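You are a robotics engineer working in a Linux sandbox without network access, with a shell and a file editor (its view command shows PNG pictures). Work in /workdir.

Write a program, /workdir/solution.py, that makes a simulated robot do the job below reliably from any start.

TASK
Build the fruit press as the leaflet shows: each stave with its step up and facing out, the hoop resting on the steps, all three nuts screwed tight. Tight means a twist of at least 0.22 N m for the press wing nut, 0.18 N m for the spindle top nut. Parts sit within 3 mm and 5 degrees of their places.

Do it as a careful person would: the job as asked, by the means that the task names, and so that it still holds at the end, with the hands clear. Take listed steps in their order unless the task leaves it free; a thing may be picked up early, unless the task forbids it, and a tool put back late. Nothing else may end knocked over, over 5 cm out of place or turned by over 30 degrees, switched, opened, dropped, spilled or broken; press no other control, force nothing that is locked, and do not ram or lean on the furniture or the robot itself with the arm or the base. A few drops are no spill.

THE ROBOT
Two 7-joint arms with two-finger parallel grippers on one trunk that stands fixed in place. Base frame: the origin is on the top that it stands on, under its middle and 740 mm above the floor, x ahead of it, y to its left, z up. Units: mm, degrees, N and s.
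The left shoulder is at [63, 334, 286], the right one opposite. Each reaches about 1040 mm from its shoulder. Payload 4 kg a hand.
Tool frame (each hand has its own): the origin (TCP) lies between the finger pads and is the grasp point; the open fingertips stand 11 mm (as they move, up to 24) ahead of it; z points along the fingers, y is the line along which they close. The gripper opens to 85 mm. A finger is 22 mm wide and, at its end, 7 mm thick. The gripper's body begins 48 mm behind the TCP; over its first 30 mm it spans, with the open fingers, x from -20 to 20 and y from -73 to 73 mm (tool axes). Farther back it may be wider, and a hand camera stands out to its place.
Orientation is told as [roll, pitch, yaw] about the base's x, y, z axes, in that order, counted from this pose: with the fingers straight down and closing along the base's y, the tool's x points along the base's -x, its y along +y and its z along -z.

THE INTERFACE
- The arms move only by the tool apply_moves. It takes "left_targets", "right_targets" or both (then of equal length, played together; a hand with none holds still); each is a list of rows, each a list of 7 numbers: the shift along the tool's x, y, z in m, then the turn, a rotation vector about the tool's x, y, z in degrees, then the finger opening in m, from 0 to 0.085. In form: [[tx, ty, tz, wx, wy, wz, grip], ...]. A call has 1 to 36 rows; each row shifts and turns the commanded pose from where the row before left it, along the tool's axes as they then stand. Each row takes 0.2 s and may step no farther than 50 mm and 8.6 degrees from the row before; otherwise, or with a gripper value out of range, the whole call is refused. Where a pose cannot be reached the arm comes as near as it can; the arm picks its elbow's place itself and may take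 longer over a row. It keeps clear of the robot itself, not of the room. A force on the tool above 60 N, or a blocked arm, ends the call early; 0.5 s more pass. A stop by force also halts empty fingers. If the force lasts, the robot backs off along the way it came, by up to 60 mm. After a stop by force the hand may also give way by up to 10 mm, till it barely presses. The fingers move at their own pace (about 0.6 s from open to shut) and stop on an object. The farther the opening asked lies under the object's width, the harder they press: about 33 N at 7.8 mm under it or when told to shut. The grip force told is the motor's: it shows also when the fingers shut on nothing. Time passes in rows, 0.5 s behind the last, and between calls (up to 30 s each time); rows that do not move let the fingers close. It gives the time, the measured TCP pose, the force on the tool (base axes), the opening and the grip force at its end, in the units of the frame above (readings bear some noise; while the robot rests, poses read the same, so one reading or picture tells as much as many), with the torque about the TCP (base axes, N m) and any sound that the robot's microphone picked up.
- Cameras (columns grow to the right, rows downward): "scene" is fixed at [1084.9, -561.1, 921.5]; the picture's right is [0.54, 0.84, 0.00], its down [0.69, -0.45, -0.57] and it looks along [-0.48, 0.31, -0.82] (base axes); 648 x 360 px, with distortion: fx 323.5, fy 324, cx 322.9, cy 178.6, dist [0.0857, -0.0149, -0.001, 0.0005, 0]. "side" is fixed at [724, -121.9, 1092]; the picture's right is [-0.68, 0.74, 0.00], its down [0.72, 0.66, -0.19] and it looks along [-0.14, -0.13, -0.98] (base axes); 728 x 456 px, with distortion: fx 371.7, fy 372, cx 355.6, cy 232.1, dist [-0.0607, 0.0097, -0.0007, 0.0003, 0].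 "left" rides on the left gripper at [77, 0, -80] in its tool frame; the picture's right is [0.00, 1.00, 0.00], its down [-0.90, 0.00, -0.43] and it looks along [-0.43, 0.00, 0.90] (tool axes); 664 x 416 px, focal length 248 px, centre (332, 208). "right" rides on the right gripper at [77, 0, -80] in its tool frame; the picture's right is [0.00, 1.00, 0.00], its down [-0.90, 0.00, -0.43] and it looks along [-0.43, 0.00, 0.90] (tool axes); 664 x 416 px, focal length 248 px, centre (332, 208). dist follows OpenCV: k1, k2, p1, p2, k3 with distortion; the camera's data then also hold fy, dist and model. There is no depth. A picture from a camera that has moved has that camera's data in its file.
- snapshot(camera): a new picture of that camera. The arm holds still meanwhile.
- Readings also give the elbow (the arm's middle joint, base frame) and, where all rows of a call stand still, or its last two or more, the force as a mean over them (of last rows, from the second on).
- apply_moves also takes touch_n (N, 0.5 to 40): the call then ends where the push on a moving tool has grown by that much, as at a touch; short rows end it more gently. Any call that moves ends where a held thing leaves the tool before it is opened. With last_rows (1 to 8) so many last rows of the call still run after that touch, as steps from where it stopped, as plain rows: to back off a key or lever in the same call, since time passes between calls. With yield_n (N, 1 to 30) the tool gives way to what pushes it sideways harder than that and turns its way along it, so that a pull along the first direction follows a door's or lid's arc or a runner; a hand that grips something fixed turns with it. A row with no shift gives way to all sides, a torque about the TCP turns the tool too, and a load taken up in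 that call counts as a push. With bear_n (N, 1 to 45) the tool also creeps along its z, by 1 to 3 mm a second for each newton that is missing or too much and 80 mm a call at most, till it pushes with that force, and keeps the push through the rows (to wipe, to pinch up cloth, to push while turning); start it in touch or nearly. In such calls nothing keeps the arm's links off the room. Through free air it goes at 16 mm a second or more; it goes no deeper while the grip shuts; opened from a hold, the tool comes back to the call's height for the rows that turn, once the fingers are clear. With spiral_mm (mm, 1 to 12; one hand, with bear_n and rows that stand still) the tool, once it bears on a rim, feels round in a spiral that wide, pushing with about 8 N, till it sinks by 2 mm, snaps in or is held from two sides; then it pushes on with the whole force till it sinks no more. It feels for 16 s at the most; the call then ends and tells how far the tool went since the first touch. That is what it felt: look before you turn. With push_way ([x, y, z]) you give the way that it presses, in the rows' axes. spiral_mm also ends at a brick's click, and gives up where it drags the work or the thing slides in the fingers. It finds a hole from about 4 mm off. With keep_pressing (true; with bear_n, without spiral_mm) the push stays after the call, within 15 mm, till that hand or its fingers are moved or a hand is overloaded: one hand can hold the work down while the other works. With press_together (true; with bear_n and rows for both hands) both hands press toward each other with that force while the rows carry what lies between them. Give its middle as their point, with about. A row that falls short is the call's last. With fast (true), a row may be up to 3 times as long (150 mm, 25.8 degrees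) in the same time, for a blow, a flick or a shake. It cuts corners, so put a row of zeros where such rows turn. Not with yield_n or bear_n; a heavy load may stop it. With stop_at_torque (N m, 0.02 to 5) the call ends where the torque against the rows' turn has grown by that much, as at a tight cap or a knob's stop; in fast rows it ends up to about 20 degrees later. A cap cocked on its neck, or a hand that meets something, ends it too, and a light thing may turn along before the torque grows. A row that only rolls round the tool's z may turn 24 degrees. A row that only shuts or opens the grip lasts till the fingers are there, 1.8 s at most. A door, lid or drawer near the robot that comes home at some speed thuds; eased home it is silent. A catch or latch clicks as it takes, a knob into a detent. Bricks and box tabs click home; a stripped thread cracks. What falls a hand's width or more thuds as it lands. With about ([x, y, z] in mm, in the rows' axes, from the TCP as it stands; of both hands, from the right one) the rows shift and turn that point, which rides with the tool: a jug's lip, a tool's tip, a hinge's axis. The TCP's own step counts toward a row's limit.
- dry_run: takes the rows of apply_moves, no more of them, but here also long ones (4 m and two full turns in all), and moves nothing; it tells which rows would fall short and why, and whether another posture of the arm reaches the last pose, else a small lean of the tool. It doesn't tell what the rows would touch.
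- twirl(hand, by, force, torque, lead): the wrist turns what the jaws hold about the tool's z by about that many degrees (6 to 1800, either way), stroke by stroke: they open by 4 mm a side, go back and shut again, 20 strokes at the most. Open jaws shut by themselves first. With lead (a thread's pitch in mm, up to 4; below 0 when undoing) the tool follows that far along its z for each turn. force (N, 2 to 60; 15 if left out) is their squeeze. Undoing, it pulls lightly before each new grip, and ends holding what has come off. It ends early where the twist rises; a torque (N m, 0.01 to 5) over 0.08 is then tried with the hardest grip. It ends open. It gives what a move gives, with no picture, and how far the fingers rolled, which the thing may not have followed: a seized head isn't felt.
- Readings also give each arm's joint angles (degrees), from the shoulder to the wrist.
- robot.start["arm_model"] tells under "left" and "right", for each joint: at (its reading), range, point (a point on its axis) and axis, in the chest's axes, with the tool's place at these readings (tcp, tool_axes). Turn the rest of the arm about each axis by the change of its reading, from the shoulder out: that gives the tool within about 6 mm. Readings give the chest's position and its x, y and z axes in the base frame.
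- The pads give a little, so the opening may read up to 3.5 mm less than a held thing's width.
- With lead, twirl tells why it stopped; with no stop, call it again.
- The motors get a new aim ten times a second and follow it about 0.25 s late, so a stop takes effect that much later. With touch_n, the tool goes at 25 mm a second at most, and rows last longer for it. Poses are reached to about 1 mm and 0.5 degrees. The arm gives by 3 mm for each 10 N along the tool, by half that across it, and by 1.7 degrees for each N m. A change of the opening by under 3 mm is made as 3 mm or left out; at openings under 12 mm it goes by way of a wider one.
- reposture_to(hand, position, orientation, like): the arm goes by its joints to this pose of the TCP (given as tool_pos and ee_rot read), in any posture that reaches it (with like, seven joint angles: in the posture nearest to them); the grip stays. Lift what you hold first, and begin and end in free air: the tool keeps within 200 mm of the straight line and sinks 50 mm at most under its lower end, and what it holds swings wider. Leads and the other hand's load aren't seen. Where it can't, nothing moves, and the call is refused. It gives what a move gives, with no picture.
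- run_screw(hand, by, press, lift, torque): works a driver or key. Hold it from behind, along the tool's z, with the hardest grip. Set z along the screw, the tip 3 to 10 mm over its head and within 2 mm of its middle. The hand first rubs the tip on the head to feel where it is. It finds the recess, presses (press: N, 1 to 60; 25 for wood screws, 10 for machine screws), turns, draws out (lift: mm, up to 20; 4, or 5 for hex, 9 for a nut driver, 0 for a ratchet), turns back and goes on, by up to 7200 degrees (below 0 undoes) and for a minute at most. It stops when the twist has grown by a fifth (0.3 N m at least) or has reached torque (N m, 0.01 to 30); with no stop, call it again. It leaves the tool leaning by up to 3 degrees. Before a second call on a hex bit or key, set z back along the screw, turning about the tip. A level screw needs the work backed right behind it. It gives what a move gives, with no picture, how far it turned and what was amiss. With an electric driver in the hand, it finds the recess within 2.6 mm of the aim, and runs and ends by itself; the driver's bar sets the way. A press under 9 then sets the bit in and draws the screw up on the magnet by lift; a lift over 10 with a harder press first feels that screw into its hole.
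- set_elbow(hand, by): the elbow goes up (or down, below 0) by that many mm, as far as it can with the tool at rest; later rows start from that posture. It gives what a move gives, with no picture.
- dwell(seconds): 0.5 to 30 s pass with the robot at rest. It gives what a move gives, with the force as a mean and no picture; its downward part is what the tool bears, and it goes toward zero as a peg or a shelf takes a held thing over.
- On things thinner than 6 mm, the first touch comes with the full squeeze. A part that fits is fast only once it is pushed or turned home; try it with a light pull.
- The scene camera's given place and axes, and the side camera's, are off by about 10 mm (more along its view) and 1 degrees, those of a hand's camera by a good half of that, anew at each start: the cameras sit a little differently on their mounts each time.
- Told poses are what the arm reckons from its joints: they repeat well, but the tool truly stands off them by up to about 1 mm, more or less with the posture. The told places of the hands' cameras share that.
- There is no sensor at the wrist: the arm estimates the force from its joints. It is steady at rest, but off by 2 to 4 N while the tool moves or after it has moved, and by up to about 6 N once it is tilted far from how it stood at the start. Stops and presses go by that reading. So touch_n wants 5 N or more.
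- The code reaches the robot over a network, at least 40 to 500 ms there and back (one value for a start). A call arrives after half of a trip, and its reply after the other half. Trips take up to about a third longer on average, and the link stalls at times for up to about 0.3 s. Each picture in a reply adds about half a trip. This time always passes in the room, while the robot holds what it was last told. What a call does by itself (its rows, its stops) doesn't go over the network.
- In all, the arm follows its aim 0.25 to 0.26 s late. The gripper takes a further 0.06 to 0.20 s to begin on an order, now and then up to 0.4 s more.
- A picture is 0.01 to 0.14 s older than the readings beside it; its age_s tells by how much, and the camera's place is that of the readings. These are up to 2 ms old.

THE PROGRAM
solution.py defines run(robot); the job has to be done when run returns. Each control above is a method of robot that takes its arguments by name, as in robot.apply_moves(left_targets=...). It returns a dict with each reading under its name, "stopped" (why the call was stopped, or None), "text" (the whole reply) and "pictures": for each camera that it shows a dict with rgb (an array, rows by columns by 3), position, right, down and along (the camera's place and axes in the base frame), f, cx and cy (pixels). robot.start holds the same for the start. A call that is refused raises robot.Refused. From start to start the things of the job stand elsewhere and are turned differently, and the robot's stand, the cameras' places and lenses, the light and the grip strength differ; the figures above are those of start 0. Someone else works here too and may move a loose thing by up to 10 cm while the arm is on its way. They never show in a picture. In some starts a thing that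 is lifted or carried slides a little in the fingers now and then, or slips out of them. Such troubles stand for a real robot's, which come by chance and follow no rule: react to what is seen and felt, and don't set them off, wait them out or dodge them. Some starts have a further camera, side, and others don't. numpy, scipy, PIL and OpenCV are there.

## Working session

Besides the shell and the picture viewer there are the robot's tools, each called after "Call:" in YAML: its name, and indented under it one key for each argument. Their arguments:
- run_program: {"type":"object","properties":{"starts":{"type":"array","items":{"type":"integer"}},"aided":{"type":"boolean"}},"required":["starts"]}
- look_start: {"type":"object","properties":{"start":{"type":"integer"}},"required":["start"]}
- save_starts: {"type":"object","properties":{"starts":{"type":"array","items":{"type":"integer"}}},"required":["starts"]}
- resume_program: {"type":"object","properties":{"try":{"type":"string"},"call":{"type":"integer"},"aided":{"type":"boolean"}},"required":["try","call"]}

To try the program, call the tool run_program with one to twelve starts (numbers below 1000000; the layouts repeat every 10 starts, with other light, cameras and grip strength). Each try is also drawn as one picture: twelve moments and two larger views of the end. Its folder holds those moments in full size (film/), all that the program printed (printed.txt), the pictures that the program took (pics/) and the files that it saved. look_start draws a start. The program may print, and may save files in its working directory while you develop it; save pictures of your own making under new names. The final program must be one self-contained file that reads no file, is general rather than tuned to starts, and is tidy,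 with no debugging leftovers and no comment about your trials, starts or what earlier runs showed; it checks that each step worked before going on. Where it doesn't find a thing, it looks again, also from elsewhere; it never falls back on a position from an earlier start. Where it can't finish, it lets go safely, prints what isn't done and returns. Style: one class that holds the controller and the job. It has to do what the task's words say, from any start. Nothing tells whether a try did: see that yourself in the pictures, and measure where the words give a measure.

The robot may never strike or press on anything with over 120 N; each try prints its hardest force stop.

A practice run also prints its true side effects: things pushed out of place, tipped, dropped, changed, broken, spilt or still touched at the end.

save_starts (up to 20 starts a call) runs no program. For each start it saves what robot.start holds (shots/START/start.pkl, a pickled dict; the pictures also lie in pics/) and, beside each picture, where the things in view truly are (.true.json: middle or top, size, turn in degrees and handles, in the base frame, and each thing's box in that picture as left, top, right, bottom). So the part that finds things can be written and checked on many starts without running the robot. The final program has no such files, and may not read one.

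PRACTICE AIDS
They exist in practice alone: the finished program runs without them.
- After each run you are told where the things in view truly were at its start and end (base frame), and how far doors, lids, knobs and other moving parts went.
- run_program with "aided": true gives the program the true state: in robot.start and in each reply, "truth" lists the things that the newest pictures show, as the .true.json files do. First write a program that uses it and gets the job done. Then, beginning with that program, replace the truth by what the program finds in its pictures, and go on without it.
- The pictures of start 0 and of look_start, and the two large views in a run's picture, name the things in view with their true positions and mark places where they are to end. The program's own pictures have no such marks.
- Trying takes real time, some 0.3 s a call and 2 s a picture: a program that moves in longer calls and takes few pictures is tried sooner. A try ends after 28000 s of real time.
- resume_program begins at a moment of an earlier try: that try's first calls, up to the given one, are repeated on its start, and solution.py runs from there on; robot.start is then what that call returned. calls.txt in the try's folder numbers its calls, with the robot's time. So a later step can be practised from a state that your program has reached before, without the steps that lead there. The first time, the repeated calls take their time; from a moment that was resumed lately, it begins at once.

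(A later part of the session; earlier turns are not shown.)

Call:
run_program:
  starts: [50,51,52,53,54,55,56,57,58,59]

```text
start 50: the program ran to its end; ended at 1647 s after 572 calls; force stops 0; side effects: none; picture: runs/022_start50/film.png
truly, at the start (base frame, mm): fruit press base middle [559.0, -186.0, 102.0], turned 5.0 degrees; slotted foot ring middle [828.0, -163.0, 17.0], turned 3.0 degrees; oak press stave middle [161.0, -260.0, 59.0], turned 0.0 degrees; oak press stave middle [213.0, -260.0, 59.0], turned 0.0 degrees; oak press stave middle [265.0, -260.0, 59.0], turned 0.0 degrees; oak press stave middle [317.0, -260.0, 59.0], turned 0.0 degrees; oak press stave middle [369.0, -260.0, 59.0], turned 0.0 degrees; oak press stave middle [161.0, -190.0, 59.0], turned 0.0 degrees; oak press stave middle [213.0, -190.0, 59.0], turned 0.0 degrees; oak press stave middle [265.0, -190.0, 59.0], turned 0.0 degrees; oak press stave middle [317.0, -190.0, 59.0], turned 0.0 degrees; oak press stave middle [369.0, -190.0, 59.0], turned 0.0 degrees; press basket hoop middle [776.0, -316.0, 21.0], turned 3.0 degrees; pressing plunger middle [931.0, -268.0, 54.0], turned 3.0 degrees; press beam with spindle middle [265.0, -118.0, 75.0], turned 0.0 degrees; press turning bar middle [265.0, -335.0, 24.0], turned 0.0 degrees
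truly, at the end (base frame, mm): fruit press base middle [559.0, -186.0, 102.0], turned 5.0 degrees; slotted foot ring middle [558.0, -175.0, 39.0], turned -175.0 degrees; oak press stave middle [605.0, -155.0, 81.0], turned 113.0 degrees; oak press stave middle [563.0, -224.0, 81.0], turned 5.0 degrees; oak press stave middle [512.0, -194.0, 81.0], turned -67.0 degrees; oak press stave middle [532.0, -218.0, 81.0], turned -31.0 degrees; oak press stave middle [584.0, -132.0, 81.0], turned 149.0 degrees; oak press stave middle [509.0, -163.0, 81.0], turned -103.0 degrees; oak press stave middle [554.0, -125.0, 81.0], turned -175.0 degrees; oak press stave middle [526.0, -137.0, 81.0], turned -139.0 degrees; oak press stave middle [591.0, -212.0, 81.0], turned 41.0 degrees; oak press stave middle [607.0, -186.0, 81.0], turned 77.0 degrees; press basket hoop middle [559.0, -175.0, 131.0], turned -12.0 degrees; pressing plunger middle [559.0, -174.0, 76.0], turned 85.0 degrees; press beam with spindle middle [558.0, -175.0, 192.0], turned -175.0 degrees; press turning bar middle [558.0, -175.0, 236.0], turned -174.0 degrees
Setback with the wing nut: the fingers did not get hold of it.
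The press is built and its three nuts are tight.

start 51: the program ran to its end; ended at 2040 s after 868 calls; force stops 0; side effects: fp nut is still touched; picture: runs/022_start51/film.png
truly, at the start (base frame, mm): fruit press base middle [559.0, -176.0, 102.0], turned 3.0 degrees; slotted foot ring middle [835.0, -156.0, 17.0], turned -2.0 degrees; oak press stave middle [161.0, -260.0, 59.0], turned 0.0 degrees; oak press stave middle [213.0, -260.0, 59.0], turned 0.0 degrees; oak press stave middle [265.0, -260.0, 59.0], turned 0.0 degrees; oak press stave middle [317.0, -260.0, 59.0], turned 0.0 degrees; oak press stave middle [369.0, -260.0, 59.0], turned 0.0 degrees; oak press stave middle [161.0, -190.0, 59.0], turned 0.0 degrees; oak press stave middle [213.0, -190.0, 59.0], turned 0.0 degrees; oak press stave middle [265.0, -190.0, 59.0], turned 0.0 degrees; oak press stave middle [317.0, -190.0, 59.0], turned 0.0 degrees; oak press stave middle [369.0, -190.0, 59.0], turned 0.0 degrees; press basket hoop middle [789.0, -334.0, 21.0], turned 160.0 degrees; pressing plunger middle [929.0, -269.0, 54.0], turned -2.0 degrees; press beam with spindle middle [265.0, -118.0, 75.0], turned 0.0 degrees; press turning bar middle [197.0, -352.0, 14.0], turned -9.0 degrees
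truly, at the end (base frame, mm): fruit press base middle [559.0, -172.0, 102.0], turned 0.0 degrees; slotted foot ring middle [559.0, -161.0, 39.0], turned -180.0 degrees; oak press stave middle [607.0, -145.0, 81.0], turned 108.0 degrees; oak press stave middle [559.0, -211.0, 81.0], turned 0.0 degrees; oak press stave middle [512.0, -176.0, 81.0], turned -72.0 degrees; oak press stave middle [589.0, -120.0, 81.0], turned 144.0 degrees; oak press stave middle [530.0, -201.0, 81.0], turned -36.0 degrees; oak press stave middle [512.0, -146.0, 81.0], turned -108.0 degrees; oak press stave middle [559.0, -110.0, 81.0], turned -180.0 degrees; oak press stave middle [530.0, -120.0, 81.0], turned -144.0 degrees; oak press stave middle [588.0, -201.0, 81.0], turned 36.0 degrees; oak press stave middle [607.0, -176.0, 81.0], turned 72.0 degrees; press basket hoop middle [559.0, -161.0, 131.0], turned 118.0 degrees; pressing plunger middle [560.0, -160.0, 76.0], turned 162.0 degrees; press beam with spindle middle [560.0, -161.0, 192.0], turned -180.0 degrees; press turning bar middle [560.0, -161.0, 236.0], turned 0.0 degrees
Setback with the plunger: the hand was stopped on its way.
Setback with the wing nut: the fingers did not get hold of it.
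Setback with the wing nut: found no clear way for the hand.
Setback with the wing nut: it did not come up with the hand.
CRASH Traceback (most recent call last):
  File "solution.py", line 2160, in run
    try: job(d)
         ~~~^^^
  File "solution.py", line 2163, in job
    def job(d): d.build()
                ~~~~~~~^^
  File "solution.py", line 2063, in build
    self.install(part)
    ~~~~~~~~~~~~^^^^^^
  File "solution.py", line 2146, in install
    self.save(part); super().install(part)
                     ~~~~~~~~~~~~~~~^^^^^^
  File "solution.py", line 2041, in install
    self.advance(part)
    ~~~~~~~~~~~~^^^^^^
  File "solution.py", line 2148, in advance
    self.save(part,False); super().advance(part)
                           ~~~~~~~~~~~~~~~^^^^^^
  File "solution.py", line 2030, in advance
    self.screw(part)
    ~~~~~~~~~~^^^^^^
  File "solution.py", line 1984, in screw
    self.run_down(nut)
    ~~~~~~~~~~~~~^^^^^
  File "solution.py", line 1947, in run_down
    if not self.play(way, [grip.opening] * (len(way) - 1) + [grip.width - 11]) or not self.gripping(grip.width):
           ~~~~~~~~~^^^^^^^^^^^^^^^^^^^^^^^^^^^^^^^^^^^^^^^^^^^^^^^^^^^^^^^^^^
  File "solution.py", line 1180, in play
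    reply = self.call("apply_moves", **{f"{self.hand}_targets": rows[first:first + 36]}, **options)
  File "solution.py", line 2106, in call
    if time.time()-T0>LIMIT: raise TimeoutError
                             ^^^^^^^^^^^^^^^^^^
TimeoutError

start 52: the program ran to its end; ended at 1914 s after 708 calls; force stops 0; side effects: none; picture: runs/022_start52/film.png
truly, at the start (base frame, mm): fruit press base middle [563.0, -202.0, 102.0], turned -5.0 degrees; slotted foot ring middle [837.0, -151.0, 17.0], turned -2.0 degrees; oak press stave middle [158.0, -245.0, 59.0], turned 2.0 degrees; oak press stave middle [210.0, -243.0, 59.0], turned 2.0 degrees; oak press stave middle [262.0, -241.0, 59.0], turned 2.0 degrees; oak press stave middle [314.0, -239.0, 59.0], turned 2.0 degrees; oak press stave middle [366.0, -237.0, 59.0], turned 2.0 degrees; oak press stave middle [156.0, -175.0, 59.0], turned 2.0 degrees; oak press stave middle [208.0, -173.0, 59.0], turned 2.0 degrees; oak press stave middle [260.0, -171.0, 59.0], turned 2.0 degrees; oak press stave middle [312.0, -169.0, 59.0], turned 2.0 degrees; oak press stave middle [364.0, -167.0, 59.0], turned 2.0 degrees; press basket hoop middle [771.0, -298.0, 21.0], turned -2.0 degrees; pressing plunger middle [972.0, -347.0, 54.0], turned -5.0 degrees; press beam with spindle middle [257.0, -99.0, 75.0], turned 2.0 degrees; press turning bar middle [258.0, -350.0, 14.0], turned 36.0 degrees
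truly, at the end (base frame, mm): fruit press base middle [563.0, -201.0, 102.0], turned -5.0 degrees; slotted foot ring middle [563.0, -191.0, 39.0], turned 174.0 degrees; oak press stave middle [612.0, -180.0, 81.0], turned 102.0 degrees; oak press stave middle [569.0, -141.0, 81.0], turned 174.0 degrees; oak press stave middle [597.0, -153.0, 81.0], turned 138.0 degrees; oak press stave middle [530.0, -228.0, 81.0], turned -42.0 degrees; oak press stave middle [518.0, -170.0, 81.0], turned -114.0 degrees; oak press stave middle [559.0, -240.0, 81.0], turned -6.0 degrees; oak press stave middle [515.0, -201.0, 81.0], turned -78.0 degrees; oak press stave middle [538.0, -147.0, 81.0], turned -150.0 degrees; oak press stave middle [589.0, -234.0, 81.0], turned 30.0 degrees; oak press stave middle [609.0, -211.0, 81.0], turned 66.0 degrees; press basket hoop middle [562.0, -191.0, 131.0], turned -28.0 degrees; pressing plunger middle [564.0, -192.0, 76.0], turned -160.0 degrees; press beam with spindle middle [564.0, -191.0, 192.0], turned -6.0 degrees; press turning bar middle [565.0, -190.0, 236.0], turned -5.0 degrees
Setback with the wing nut: the fingers did not get hold of it.
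Setback with the wing nut: found no clear way for the hand.
Setback with the wing nut: the fingers did not get hold of it.
Setback with the top nut: no grip brings it to its place.
Setback with the top nut: no grip brings it to its place.
Setback with the top nut: no grip brings it to its place.
Setback with the top nut: no grip brings it to its place.
Setback with the top nut: no grip brings it to its place.
Setback with the top nut: no grip brings it to its place.
Setback with the top nut: no grip brings it to its place.
Setback with the top nut: no grip brings it to its place.
Setback with the top nut: no grip brings it to its place.
Setback with the top nut: no grip brings it to its place.
Setback with the top nut: no grip brings it to its place.
Setback with the top nut: no grip brings it to its place.
Setback with the top nut: no grip brings it to its place.
Setback with the top nut: no grip brings it to its place.
Setback with the top nut: no grip brings it to its place.
Setback with the top nut: no grip brings it to its place.
Setback with the top nut: no grip brings it to its place.
Setback with the top nut: no grip brings it to its place.
Setback with the top nut: no grip brings it to its place.
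Setback with the top nut: no grip brings it to its place.
Setback with the top nut: no grip brings it to its place.
Setback with the top nut: no grip brings it to its place.
Setback with the top nut: no grip brings it to its place.
Giving up: the top nut would not go in.
Not in place: top nut.

start 53: the program ran to its end; ended at 1468 s after 598 calls; force stops 0; side effects: none; picture: runs/022_start53/film.png
truly, at the start (base frame, mm): fruit press base middle [554.0, -171.0, 102.0], turned -1.0 degrees; slotted foot ring middle [815.0, -147.0, 17.0], turned 0.0 degrees; oak press stave middle [159.0, -250.0, 59.0], turned -5.0 degrees; oak press stave middle [211.0, -254.0, 59.0], turned -5.0 degrees; oak press stave middle [263.0, -259.0, 59.0], turned -5.0 degrees; oak press stave middle [315.0, -263.0, 59.0], turned -5.0 degrees; oak press stave middle [367.0, -268.0, 59.0], turned -5.0 degrees; oak press stave middle [165.0, -180.0, 59.0], turned -5.0 degrees; oak press stave middle [217.0, -185.0, 59.0], turned -5.0 degrees; oak press stave middle [269.0, -189.0, 59.0], turned -5.0 degrees; oak press stave middle [321.0, -194.0, 59.0], turned -5.0 degrees; oak press stave middle [373.0, -198.0, 59.0], turned -5.0 degrees; press basket hoop middle [782.0, -354.0, 21.0], turned 14.0 degrees; pressing plunger middle [946.0, -342.0, 54.0], turned 96.0 degrees; press beam with spindle middle [275.0, -117.0, 75.0], turned -5.0 degrees; press turning bar middle [257.0, -334.0, 24.0], turned -5.0 degrees
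truly, at the end (base frame, mm): fruit press base middle [556.0, -170.0, 102.0], turned -2.0 degrees; slotted foot ring middle [557.0, -158.0, 39.0], turned 178.0 degrees; oak press stave middle [605.0, -144.0, 81.0], turned 106.0 degrees; oak press stave middle [558.0, -108.0, 81.0], turned 178.0 degrees; oak press stave middle [587.0, -118.0, 81.0], turned 142.0 degrees; oak press stave middle [526.0, -197.0, 81.0], turned -38.0 degrees; oak press stave middle [510.0, -141.0, 81.0], turned -110.0 degrees; oak press stave middle [555.0, -208.0, 81.0], turned -2.0 degrees; oak press stave middle [509.0, -172.0, 81.0], turned -74.0 degrees; oak press stave middle [529.0, -116.0, 81.0], turned -146.0 degrees; oak press stave middle [585.0, -199.0, 81.0], turned 34.0 degrees; oak press stave middle [604.0, -175.0, 81.0], turned 70.0 degrees; press basket hoop middle [558.0, -157.0, 131.0], turned -8.0 degrees; pressing plunger middle [558.0, -159.0, 76.0], turned 133.0 degrees; press beam with spindle middle [557.0, -159.0, 192.0], turned -3.0 degrees; press turning bar middle [557.0, -159.0, 236.0], turned 178.0 degrees
Setback with the wing nut: the hand was stopped on its way.
The press is built and its three nuts are tight.

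start 54: the program ran to its end; ended at 1933 s after 764 calls; force stops 1, the hardest at 60 N; side effects: none; picture: runs/022_start54/film.png
truly, at the start (base frame, mm): fruit press base middle [550.0, -180.0, 102.0], turned 0.0 degrees; slotted foot ring middle [833.0, -149.0, 17.0], turned 2.0 degrees; oak press stave middle [165.0, -264.0, 59.0], turned 2.0 degrees; oak press stave middle [217.0, -263.0, 59.0], turned 2.0 degrees; oak press stave middle [269.0, -261.0, 59.0], turned 2.0 degrees; oak press stave middle [321.0, -260.0, 59.0], turned 2.0 degrees; oak press stave middle [373.0, -258.0, 59.0], turned 2.0 degrees; oak press stave middle [163.0, -194.0, 59.0], turned 2.0 degrees; oak press stave middle [215.0, -193.0, 59.0], turned 2.0 degrees; oak press stave middle [267.0, -191.0, 59.0], turned 2.0 degrees; oak press stave middle [319.0, -190.0, 59.0], turned 2.0 degrees; oak press stave middle [371.0, -188.0, 59.0], turned 2.0 degrees; press basket hoop middle [718.0, -360.0, 18.0], turned -107.0 degrees; pressing plunger middle [935.0, -256.0, 54.0], turned 2.0 degrees; press beam with spindle middle [265.0, -119.0, 75.0], turned 2.0 degrees; press turning bar middle [249.0, -349.0, 20.0], turned -102.0 degrees
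truly, at the end (base frame, mm): fruit press base middle [545.0, -170.0, 102.0], turned -6.0 degrees; slotted foot ring middle [545.0, -159.0, 39.0], turned 174.0 degrees; oak press stave middle [594.0, -148.0, 81.0], turned 102.0 degrees; oak press stave middle [551.0, -109.0, 81.0], turned 174.0 degrees; oak press stave middle [512.0, -195.0, 81.0], turned -42.0 degrees; oak press stave middle [579.0, -121.0, 81.0], turned 138.0 degrees; oak press stave middle [500.0, -138.0, 81.0], turned -114.0 degrees; oak press stave middle [540.0, -208.0, 81.0], turned -6.0 degrees; oak press stave middle [497.0, -169.0, 81.0], turned -78.0 degrees; oak press stave middle [521.0, -115.0, 81.0], turned -150.0 degrees; oak press stave middle [570.0, -202.0, 81.0], turned 30.0 degrees; oak press stave middle [591.0, -179.0, 81.0], turned 65.0 degrees; press basket hoop middle [545.0, -158.0, 131.0], turned -33.0 degrees; pressing plunger middle [545.0, -160.0, 76.0], turned -67.0 degrees; press beam with spindle middle [545.0, -159.0, 192.0], turned 174.0 degrees; press turning bar middle [545.0, -159.0, 236.0], turned -5.0 degrees
Setback with the stave: the hand was stopped on its way.
Setback with the wing nut: the fingers did not get hold of it.
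Setback with the wing nut: the fingers did not get hold of it.
Setback with the wing nut: the fingers did not get hold of it.
Setback with the wing nut: the fingers did not get hold of it.
The press is built and its three nuts are tight.

start 55: the program ran to its end; ended at 2195 s after 766 calls; force stops 0; side effects: none; picture: runs/022_start55/film.png
truly, at the start (base frame, mm): fruit press base middle [550.0, -180.0, 102.0], turned 0.0 degrees; slotted foot ring middle [825.0, -156.0, 17.0], turned 0.0 degrees; oak press stave middle [166.0, -255.0, 59.0], turned -1.0 degrees; oak press stave middle [218.0, -256.0, 59.0], turned -1.0 degrees; oak press stave middle [270.0, -257.0, 59.0], turned -1.0 degrees; oak press stave middle [322.0, -258.0, 59.0], turned -1.0 degrees; oak press stave middle [374.0, -259.0, 59.0], turned -1.0 degrees; oak press stave middle [167.0, -185.0, 59.0], turned -1.0 degrees; oak press stave middle [219.0, -186.0, 59.0], turned -1.0 degrees; oak press stave middle [271.0, -187.0, 59.0], turned -1.0 degrees; oak press stave middle [323.0, -188.0, 59.0], turned -1.0 degrees; oak press stave middle [375.0, -189.0, 59.0], turned -1.0 degrees; press basket hoop middle [683.0, -353.0, 18.0], turned 169.0 degrees; pressing plunger middle [827.0, -276.0, 54.0], turned -81.0 degrees; press beam with spindle middle [272.0, -115.0, 75.0], turned -1.0 degrees; press turning bar middle [323.0, -390.0, 14.0], turned 158.0 degrees
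truly, at the end (base frame, mm): fruit press base middle [551.0, -179.0, 102.0], turned 0.0 degrees; slotted foot ring middle [552.0, -169.0, 39.0], turned 180.0 degrees; oak press stave middle [599.0, -153.0, 81.0], turned 108.0 degrees; oak press stave middle [552.0, -119.0, 81.0], turned 180.0 degrees; oak press stave middle [581.0, -128.0, 81.0], turned 144.0 degrees; oak press stave middle [523.0, -209.0, 81.0], turned -36.0 degrees; oak press stave middle [505.0, -153.0, 81.0], turned -108.0 degrees; oak press stave middle [552.0, -219.0, 81.0], turned 0.0 degrees; oak press stave middle [504.0, -184.0, 81.0], turned -72.0 degrees; oak press stave middle [523.0, -128.0, 81.0], turned -144.0 degrees; oak press stave middle [581.0, -210.0, 81.0], turned 36.0 degrees; oak press stave middle [600.0, -184.0, 81.0], turned 72.0 degrees; press basket hoop middle [553.0, -169.0, 131.0], turned -71.0 degrees; pressing plunger middle [553.0, -170.0, 76.0], turned -45.0 degrees; press beam with spindle middle [552.0, -169.0, 192.0], turned 0.0 degrees; press turning bar middle [552.0, -169.0, 236.0], turned 0.0 degrees
Setback with the wing nut: found no clear way for the hand.
Setback with the wing nut: it did not come up with the hand.
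Setback with the top nut: the hand was stopped on its way.
Setback with the top nut: the hand was stopped on its way.
Setback with the top nut: it is not where it was seen.
Setback with the top nut: it is not where it was seen.
Setback with the top nut: it is not where it was seen.
Setback with the top nut: the fingers did not get hold of it.
CRASH Traceback (most recent call last):
  File "solution.py", line 2160, in run
    try: job(d)
         ~~~^^^
  File "solution.py", line 2163, in job
    def job(d): d.build()
                ~~~~~~~^^
  File "solution.py", line 2063, in build
    self.install(part)
    ~~~~~~~~~~~~^^^^^^
  File "solution.py", line 2146, in install
    self.save(part); super().install(part)
                     ~~~~~~~~~~~~~~~^^^^^^
  File "solution.py", line 2041, in install
    self.advance(part)
    ~~~~~~~~~~~~^^^^^^
  File "solution.py", line 2148, in advance
    self.save(part,False); super().advance(part)
                           ~~~~~~~~~~~~~~~^^^^^^
  File "solution.py", line 2024, in advance
    self.fetch(part, move)
    ~~~~~~~~~~^^^^^^^^^^^^
  File "solution.py", line 1790, in fetch
    grip, at = move.grip, self.approach(part, move)
                          ~~~~~~~~~~~~~^^^^^^^^^^^^
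  File "solution.py", line 1762, in approach
    self.travel(within_reach(self.arm, lifted(at, 55)[None], NEAREST, FARTHEST)[0], move.grip.opening, then=[at])
    ~~~~~~~~~~~^^^^^^^^^^^^^^^^^^^^^^^^^^^^^^^^^^^^^^^^^^^^^^^^^^^^^^^^^^^^^^^^^^^^^^^^^^^^^^^^^^^^^^^^^^^^^^^^^^
  File "solution.py", line 1324, in travel
    self.withdraw(height)
    ~~~~~~~~~~~~~^^^^^^^^
  File "solution.py", line 1308, in withdraw
    self.run_route(way)
    ~~~~~~~~~~~~~~^^^^^
  File "solution.py", line 1300, in run_route
    if not self.play(way):
           ~~~~~~~~~^^^^^
  File "solution.py", line 1180, in play
    reply = self.call("apply_moves", **{f"{self.hand}_targets": rows[first:first + 36]}, **options)
  File "solution.py", line 2106, in call
    if time.time()-T0>LIMIT: raise TimeoutError
                             ^^^^^^^^^^^^^^^^^^
TimeoutError

start 56: the program ran to its end; ended at 1934 s after 722 calls; force stops 0; side effects: none; picture: runs/022_start56/film.png
truly, at the start (base frame, mm): fruit press base middle [376.0, 124.0, 102.0], turned 42.0 degrees; slotted foot ring middle [564.0, 338.0, 17.0], turned 41.0 degrees; oak press stave middle [126.0, -210.0, 59.0], turned 41.0 degrees; oak press stave middle [165.0, -175.0, 59.0], turned 41.0 degrees; oak press stave middle [204.0, -141.0, 59.0], turned 41.0 degrees; oak press stave middle [242.0, -106.0, 59.0], turned 41.0 degrees; oak press stave middle [281.0, -72.0, 59.0], turned 41.0 degrees; oak press stave middle [79.0, -157.0, 59.0], turned 41.0 degrees; oak press stave middle [118.0, -123.0, 59.0], turned 41.0 degrees; oak press stave middle [157.0, -89.0, 59.0], turned 41.0 degrees; oak press stave middle [196.0, -54.0, 59.0], turned 41.0 degrees; oak press stave middle [235.0, -20.0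, 59.0], turned 41.0 degrees; press basket hoop middle [616.0, 158.0, 21.0], turned -136.0 degrees; pressing plunger middle [788.0, 326.0, 52.0], turned 126.0 degrees; press beam with spindle middle [109.0, -35.0, 75.0], turned 41.0 degrees; press turning bar middle [384.0, -151.0, 14.0], turned 42.0 degrees
truly, at the end (base frame, mm): fruit press base middle [376.0, 124.0, 102.0], turned 42.0 degrees; slotted foot ring middle [368.0, 132.0, 39.0], turned 42.0 degrees; oak press stave middle [401.0, 95.0, 81.0], turned 42.0 degrees; oak press stave middle [373.0, 83.0, 81.0], turned 6.0 degrees; oak press stave middle [392.0, 175.0, 81.0], turned 149.0 degrees; oak press stave middle [363.0, 182.0, 81.0], turned -174.0 degrees; oak press stave middle [319.0, 142.0, 81.0], turned -102.0 degrees; oak press stave middle [343.0, 89.0, 81.0], turned -30.0 degrees; oak press stave middle [417.0, 122.0, 81.0], turned 78.0 degrees; oak press stave middle [322.0, 111.0, 81.0], turned -66.0 degrees; oak press stave middle [413.0, 153.0, 81.0], turned 114.0 degrees; oak press stave middle [334.0, 170.0, 81.0], turned -138.0 degrees; press basket hoop middle [367.0, 133.0, 131.0], turned 85.0 degrees; pressing plunger middle [367.0, 133.0, 76.0], turned -123.0 degrees; press beam with spindle middle [368.0, 132.0, 192.0], turned 42.0 degrees; press turning bar middle [368.0, 132.0, 236.0], turned -138.0 degrees
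Setback with the hoop: it slipped out of the fingers.
Setback with the hoop: the hand was stopped on its way.
Setback with the wing nut: the hand was stopped on its way.
The press is built and its three nuts are tight.

start 57: the program ran to its end; ended at 1857 s after 754 calls; force stops 0; side effects: none; picture: runs/022_start57/film.png
truly, at the start (base frame, mm): fruit press base middle [550.0, -193.0, 102.0], turned -10.0 degrees; slotted foot ring middle [850.0, -171.0, 17.0], turned 169.0 degrees; oak press stave middle [164.0, -244.0, 59.0], turned -1.0 degrees; oak press stave middle [216.0, -245.0, 59.0], turned -1.0 degrees; oak press stave middle [268.0, -246.0, 59.0], turned -1.0 degrees; oak press stave middle [320.0, -246.0, 59.0], turned -1.0 degrees; oak press stave middle [372.0, -247.0, 59.0], turned -1.0 degrees; oak press stave middle [164.0, -174.0, 59.0], turned -1.0 degrees; oak press stave middle [216.0, -175.0, 59.0], turned -1.0 degrees; oak press stave middle [268.0, -176.0, 59.0], turned -1.0 degrees; oak press stave middle [320.0, -176.0, 59.0], turned -1.0 degrees; oak press stave middle [372.0, -177.0, 59.0], turned -1.0 degrees; press basket hoop middle [764.0, -323.0, 21.0], turned -1.0 degrees; pressing plunger middle [985.0, -341.0, 52.0], turned -64.0 degrees; press beam with spindle middle [269.0, -104.0, 75.0], turned -1.0 degrees; press turning bar middle [267.0, -321.0, 24.0], turned -1.0 degrees
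truly, at the end (base frame, mm): fruit press base middle [549.0, -195.0, 102.0], turned -9.0 degrees; slotted foot ring middle [551.0, -184.0, 39.0], turned -9.0 degrees; oak press stave middle [600.0, -176.0, 81.0], turned 100.0 degrees; oak press stave middle [543.0, -234.0, 81.0], turned -8.0 degrees; oak press stave middle [586.0, -149.0, 81.0], turned 136.0 degrees; oak press stave middle [516.0, -220.0, 81.0], turned -44.0 degrees; oak press stave middle [574.0, -229.0, 81.0], turned 27.0 degrees; oak press stave middle [558.0, -135.0, 81.0], turned 172.0 degrees; oak press stave middle [502.0, -192.0, 81.0], turned -80.0 degrees; oak press stave middle [528.0, -140.0, 81.0], turned -152.0 degrees; oak press stave middle [506.0, -162.0, 81.0], turned -116.0 degrees; oak press stave middle [596.0, -206.0, 81.0], turned 63.0 degrees; press basket hoop middle [551.0, -184.0, 131.0], turned -8.0 degrees; pressing plunger middle [552.0, -184.0, 76.0], turned 72.0 degrees; press beam with spindle middle [551.0, -184.0, 192.0], turned 171.0 degrees; press turning bar middle [551.0, -183.0, 236.0], turned 170.0 degrees
Setback with the wing nut: it slipped out of the fingers.
The press is built and its three nuts are tight.

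start 58: the program ran to its end; ended at 2020 s after 553 calls; force stops 0; side effects: none; picture: runs/022_start58/film.png
truly, at the start (base frame, mm): fruit press base middle [550.0, -180.0, 102.0], turned 0.0 degrees; slotted foot ring middle [874.0, -155.0, 17.0], turned 170.0 degrees; oak press stave middle [161.0, -260.0, 59.0], turned 0.0 degrees; oak press stave middle [213.0, -260.0, 59.0], turned 0.0 degrees; oak press stave middle [265.0, -260.0, 59.0], turned 0.0 degrees; oak press stave middle [317.0, -260.0, 59.0], turned 0.0 degrees; oak press stave middle [369.0, -260.0, 59.0], turned 0.0 degrees; oak press stave middle [161.0, -190.0, 59.0], turned 0.0 degrees; oak press stave middle [213.0, -190.0, 59.0], turned 0.0 degrees; oak press stave middle [265.0, -190.0, 59.0], turned 0.0 degrees; oak press stave middle [317.0, -190.0, 59.0], turned 0.0 degrees; oak press stave middle [369.0, -190.0, 59.0], turned 0.0 degrees; press basket hoop middle [753.0, -334.0, 21.0], turned -40.0 degrees; pressing plunger middle [984.0, -359.0, 52.0], turned 62.0 degrees; press beam with spindle middle [265.0, -118.0, 75.0], turned 0.0 degrees; press turning bar middle [237.0, -348.0, 20.0], turned -124.0 degrees
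truly, at the end (base frame, mm): fruit press base middle [548.0, -181.0, 102.0], turned -2.0 degrees; slotted foot ring middle [549.0, -170.0, 39.0], turned 179.0 degrees; oak press stave middle [597.0, -156.0, 81.0], turned 107.0 degrees; oak press stave middle [548.0, -220.0, 81.0], turned -1.0 degrees; oak press stave middle [501.0, -185.0, 81.0], turned -73.0 degrees; oak press stave middle [579.0, -131.0, 81.0], turned 143.0 degrees; oak press stave middle [519.0, -210.0, 81.0], turned -37.0 degrees; oak press stave middle [502.0, -154.0, 81.0], turned -109.0 degrees; oak press stave middle [550.0, -120.0, 81.0], turned 179.0 degrees; oak press stave middle [521.0, -129.0, 81.0], turned -146.0 degrees; oak press stave middle [578.0, -212.0, 81.0], turned 35.0 degrees; oak press stave middle [596.0, -187.0, 81.0], turned 71.0 degrees; press basket hoop middle [549.0, -170.0, 131.0], turned -41.0 degrees; pressing plunger middle [550.0, -170.0, 76.0], turned -154.0 degrees; press beam with spindle middle [549.0, -170.0, 192.0], turned 178.0 degrees; press turning bar middle [237.0, -347.0, 20.0], turned -124.0 degrees
Setback with the ring: the arm was stopped on its way.
Setback with the stave: it slipped out of the fingers.
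Setback with the wing nut: the fingers did not get hold of it.
Looking from elsewhere: found no clear way for the hand.
Looking from elsewhere: found no clear way for the hand.
Setback with the wing nut: the hand was stopped on its way.
Setback with the wing nut: no grip brings it to its place.
Setback with the wing nut: no grip brings it to its place.
Setback with the wing nut: no grip brings it to its place.
Setback with the wing nut: no grip brings it to its place.
Setback with the wing nut: no grip brings it to its place.
Setback with the wing nut: no grip brings it to its place.
Setback with the wing nut: no grip brings it to its place.
Setback with the wing nut: no grip brings it to its place.
Setback with the wing nut: no grip brings it to its place.
Setback with the wing nut: no grip brings it to its place.
Setback with the wing nut: no grip brings it to its place.
Setback with the wing nut: no grip brings it to its place.
Setback with the wing nut: no grip brings it to its place.
Setback with the wing nut: no grip brings it to its place.
Setback with the wing nut: no grip brings it to its place.
Setback with the wing nut: no grip brings it to its place.
Setback with the wing nut: no grip brings it to its place.
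Setback with the wing nut: no grip brings it to its place.
Setback with the wing nut: no grip brings it to its place.
Setback with the wing nut: no grip brings it to its place.
Setback with the wing nut: no grip brings it to its place.
Giving up: the wing nut would not go in.
Not in place: wing nut, bar, top nut.

start 59: the program ran to its end; ended at 2461 s after 893 calls; force stops 0; side effects: none; picture: runs/022_start59/film.png
truly, at the start (base frame, mm): fruit press base middle [374.0, 122.0, 102.0], turned 44.0 degrees; slotted foot ring middle [552.0, 332.0, 17.0], turned 45.0 degrees; oak press stave middle [151.0, -218.0, 59.0], turned 46.0 degrees; oak press stave middle [188.0, -180.0, 59.0], turned 46.0 degrees; oak press stave middle [224.0, -143.0, 59.0], turned 46.0 degrees; oak press stave middle [260.0, -106.0, 59.0], turned 46.0 degrees; oak press stave middle [297.0, -69.0, 59.0], turned 46.0 degrees; oak press stave middle [101.0, -169.0, 59.0], turned 46.0 degrees; oak press stave middle [137.0, -132.0, 59.0], turned 46.0 degrees; oak press stave middle [174.0, -94.0, 59.0], turned 46.0 degrees; oak press stave middle [210.0, -57.0, 59.0], turned 46.0 degrees; oak press stave middle [246.0, -20.0, 59.0], turned 46.0 degrees; press basket hoop middle [616.0, 183.0, 21.0], turned 45.0 degrees; pressing plunger middle [747.0, 371.0, 51.0], turned 47.0 degrees; press beam with spindle middle [122.0, -44.0, 75.0], turned 46.0 degrees; press turning bar middle [298.0, -217.0, 14.0], turned 56.0 degrees
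truly, at the end (base frame, mm): fruit press base middle [376.0, 126.0, 102.0], turned 45.0 degrees; slotted foot ring middle [368.0, 134.0, 39.0], turned 45.0 degrees; oak press stave middle [404.0, 99.0, 81.0], turned 45.0 degrees; oak press stave middle [418.0, 126.0, 81.0], turned 81.0 degrees; oak press stave middle [391.0, 179.0, 81.0], turned 153.0 degrees; oak press stave middle [333.0, 170.0, 81.0], turned -135.0 degrees; oak press stave middle [376.0, 85.0, 81.0], turned 10.0 degrees; oak press stave middle [345.0, 90.0, 81.0], turned -27.0 degrees; oak press stave middle [360.0, 184.0, 81.0], turned -171.0 degrees; oak press stave middle [319.0, 142.0, 81.0], turned -99.0 degrees; oak press stave middle [324.0, 112.0, 81.0], turned -63.0 degrees; oak press stave middle [413.0, 157.0, 81.0], turned 117.0 degrees; press basket hoop middle [368.0, 136.0, 131.0], turned -149.0 degrees; pressing plunger middle [369.0, 135.0, 76.0], turned -174.0 degrees; press beam with spindle middle [369.0, 134.0, 192.0], turned -134.0 degrees; press turning bar middle [368.0, 134.0, 236.0], turned 46.0 degrees
tback with the top nut: it leans otherwise than it seemed to.
Setback with the top nut: the fingers did not get hold of it.
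Setback with the top nut: the fingers did not get hold of it.
Setback with the top nut: it is not where it was seen.
Setback with the top nut: it is not where it was seen.
Setback with the top nut: the fingers did not get hold of it.
Setback with the top nut: the fingers did not get hold of it.
Setback with the top nut: it is not where it was seen.
Setback with the top nut: it is not where it was seen.
Setback with the top nut: the fingers did not get hold of it.
Setback with the top nut: it is not where it was seen.
CRASH Traceback (most recent call last):
  File "solution.py", line 2160, in run
    try: job(d)
         ~~~^^^
  File "solution.py", line 2163, in job
    def job(d): d.build()
                ~~~~~~~^^
  File "solution.py", line 2063, in build
    self.install(part)
    ~~~~~~~~~~~~^^^^^^
  File "solution.py", line 2146, in install
    self.save(part); super().install(part)
                     ~~~~~~~~~~~~~~~^^^^^^
  File "solution.py", line 2041, in install
    self.advance(part)
    ~~~~~~~~~~~~^^^^^^
  File "solution.py", line 2148, in advance
    self.save(part,False); super().advance(part)
                           ~~~~~~~~~~~~~~~^^^^^^
  File "solution.py", line 2008, in advance
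    self.locate(part)
    ~~~~~~~~~~~^^^^^^
  File "solution.py", line 1564, in locate
    if self.examine(part, part.leads.pop(0)):
       ~~~~~~~~~~~~^^^^^^^^^^^^^^^^^^^^^^^^^
  File "solution.py", line 2131, in examine
    r=super().examine(part,lead,again); print('EXAMINED',part.name,r,show(part.pose)); return r
  File "solution.py", line 1552, in examine
    part.views = self.two_views(part, point, min(115 + np.ptp(corners(part.shape), axis=0).max(), 260))
                 ~~~~~~~~~~~~~~^^^^^^^^^^^^^^^^^^^^^^^^^^^^^^^^^^^^^^^^^^^^^^^^^^^^^^^^^^^^^^^^^^^^^^^^
  File "solution.py", line 1428, in two_views
    return [first, self.peek(thing, point, reach, [first])]
                   ~~~~~~~~~^^^^^^^^^^^^^^^^^^^^^^^^^^^^^^
  File "solution.py", line 1421, in peek
    return self.look()
           ~~~~~~~~~^^
  File "solution.py", line 1388, in look
    return self.view_of(self.call("snapshot", camera=self.hand), self.hand)
                        ~~~~~~~~~^^^^^^^^^^^^^^^^^^^^^^^^^^^^^^
  File "solution.py", line 2106, in call
    if time.time()-T0>LIMIT: raise TimeoutError
                             ^^^^^^^^^^^^^^^^^^
TimeoutError
```

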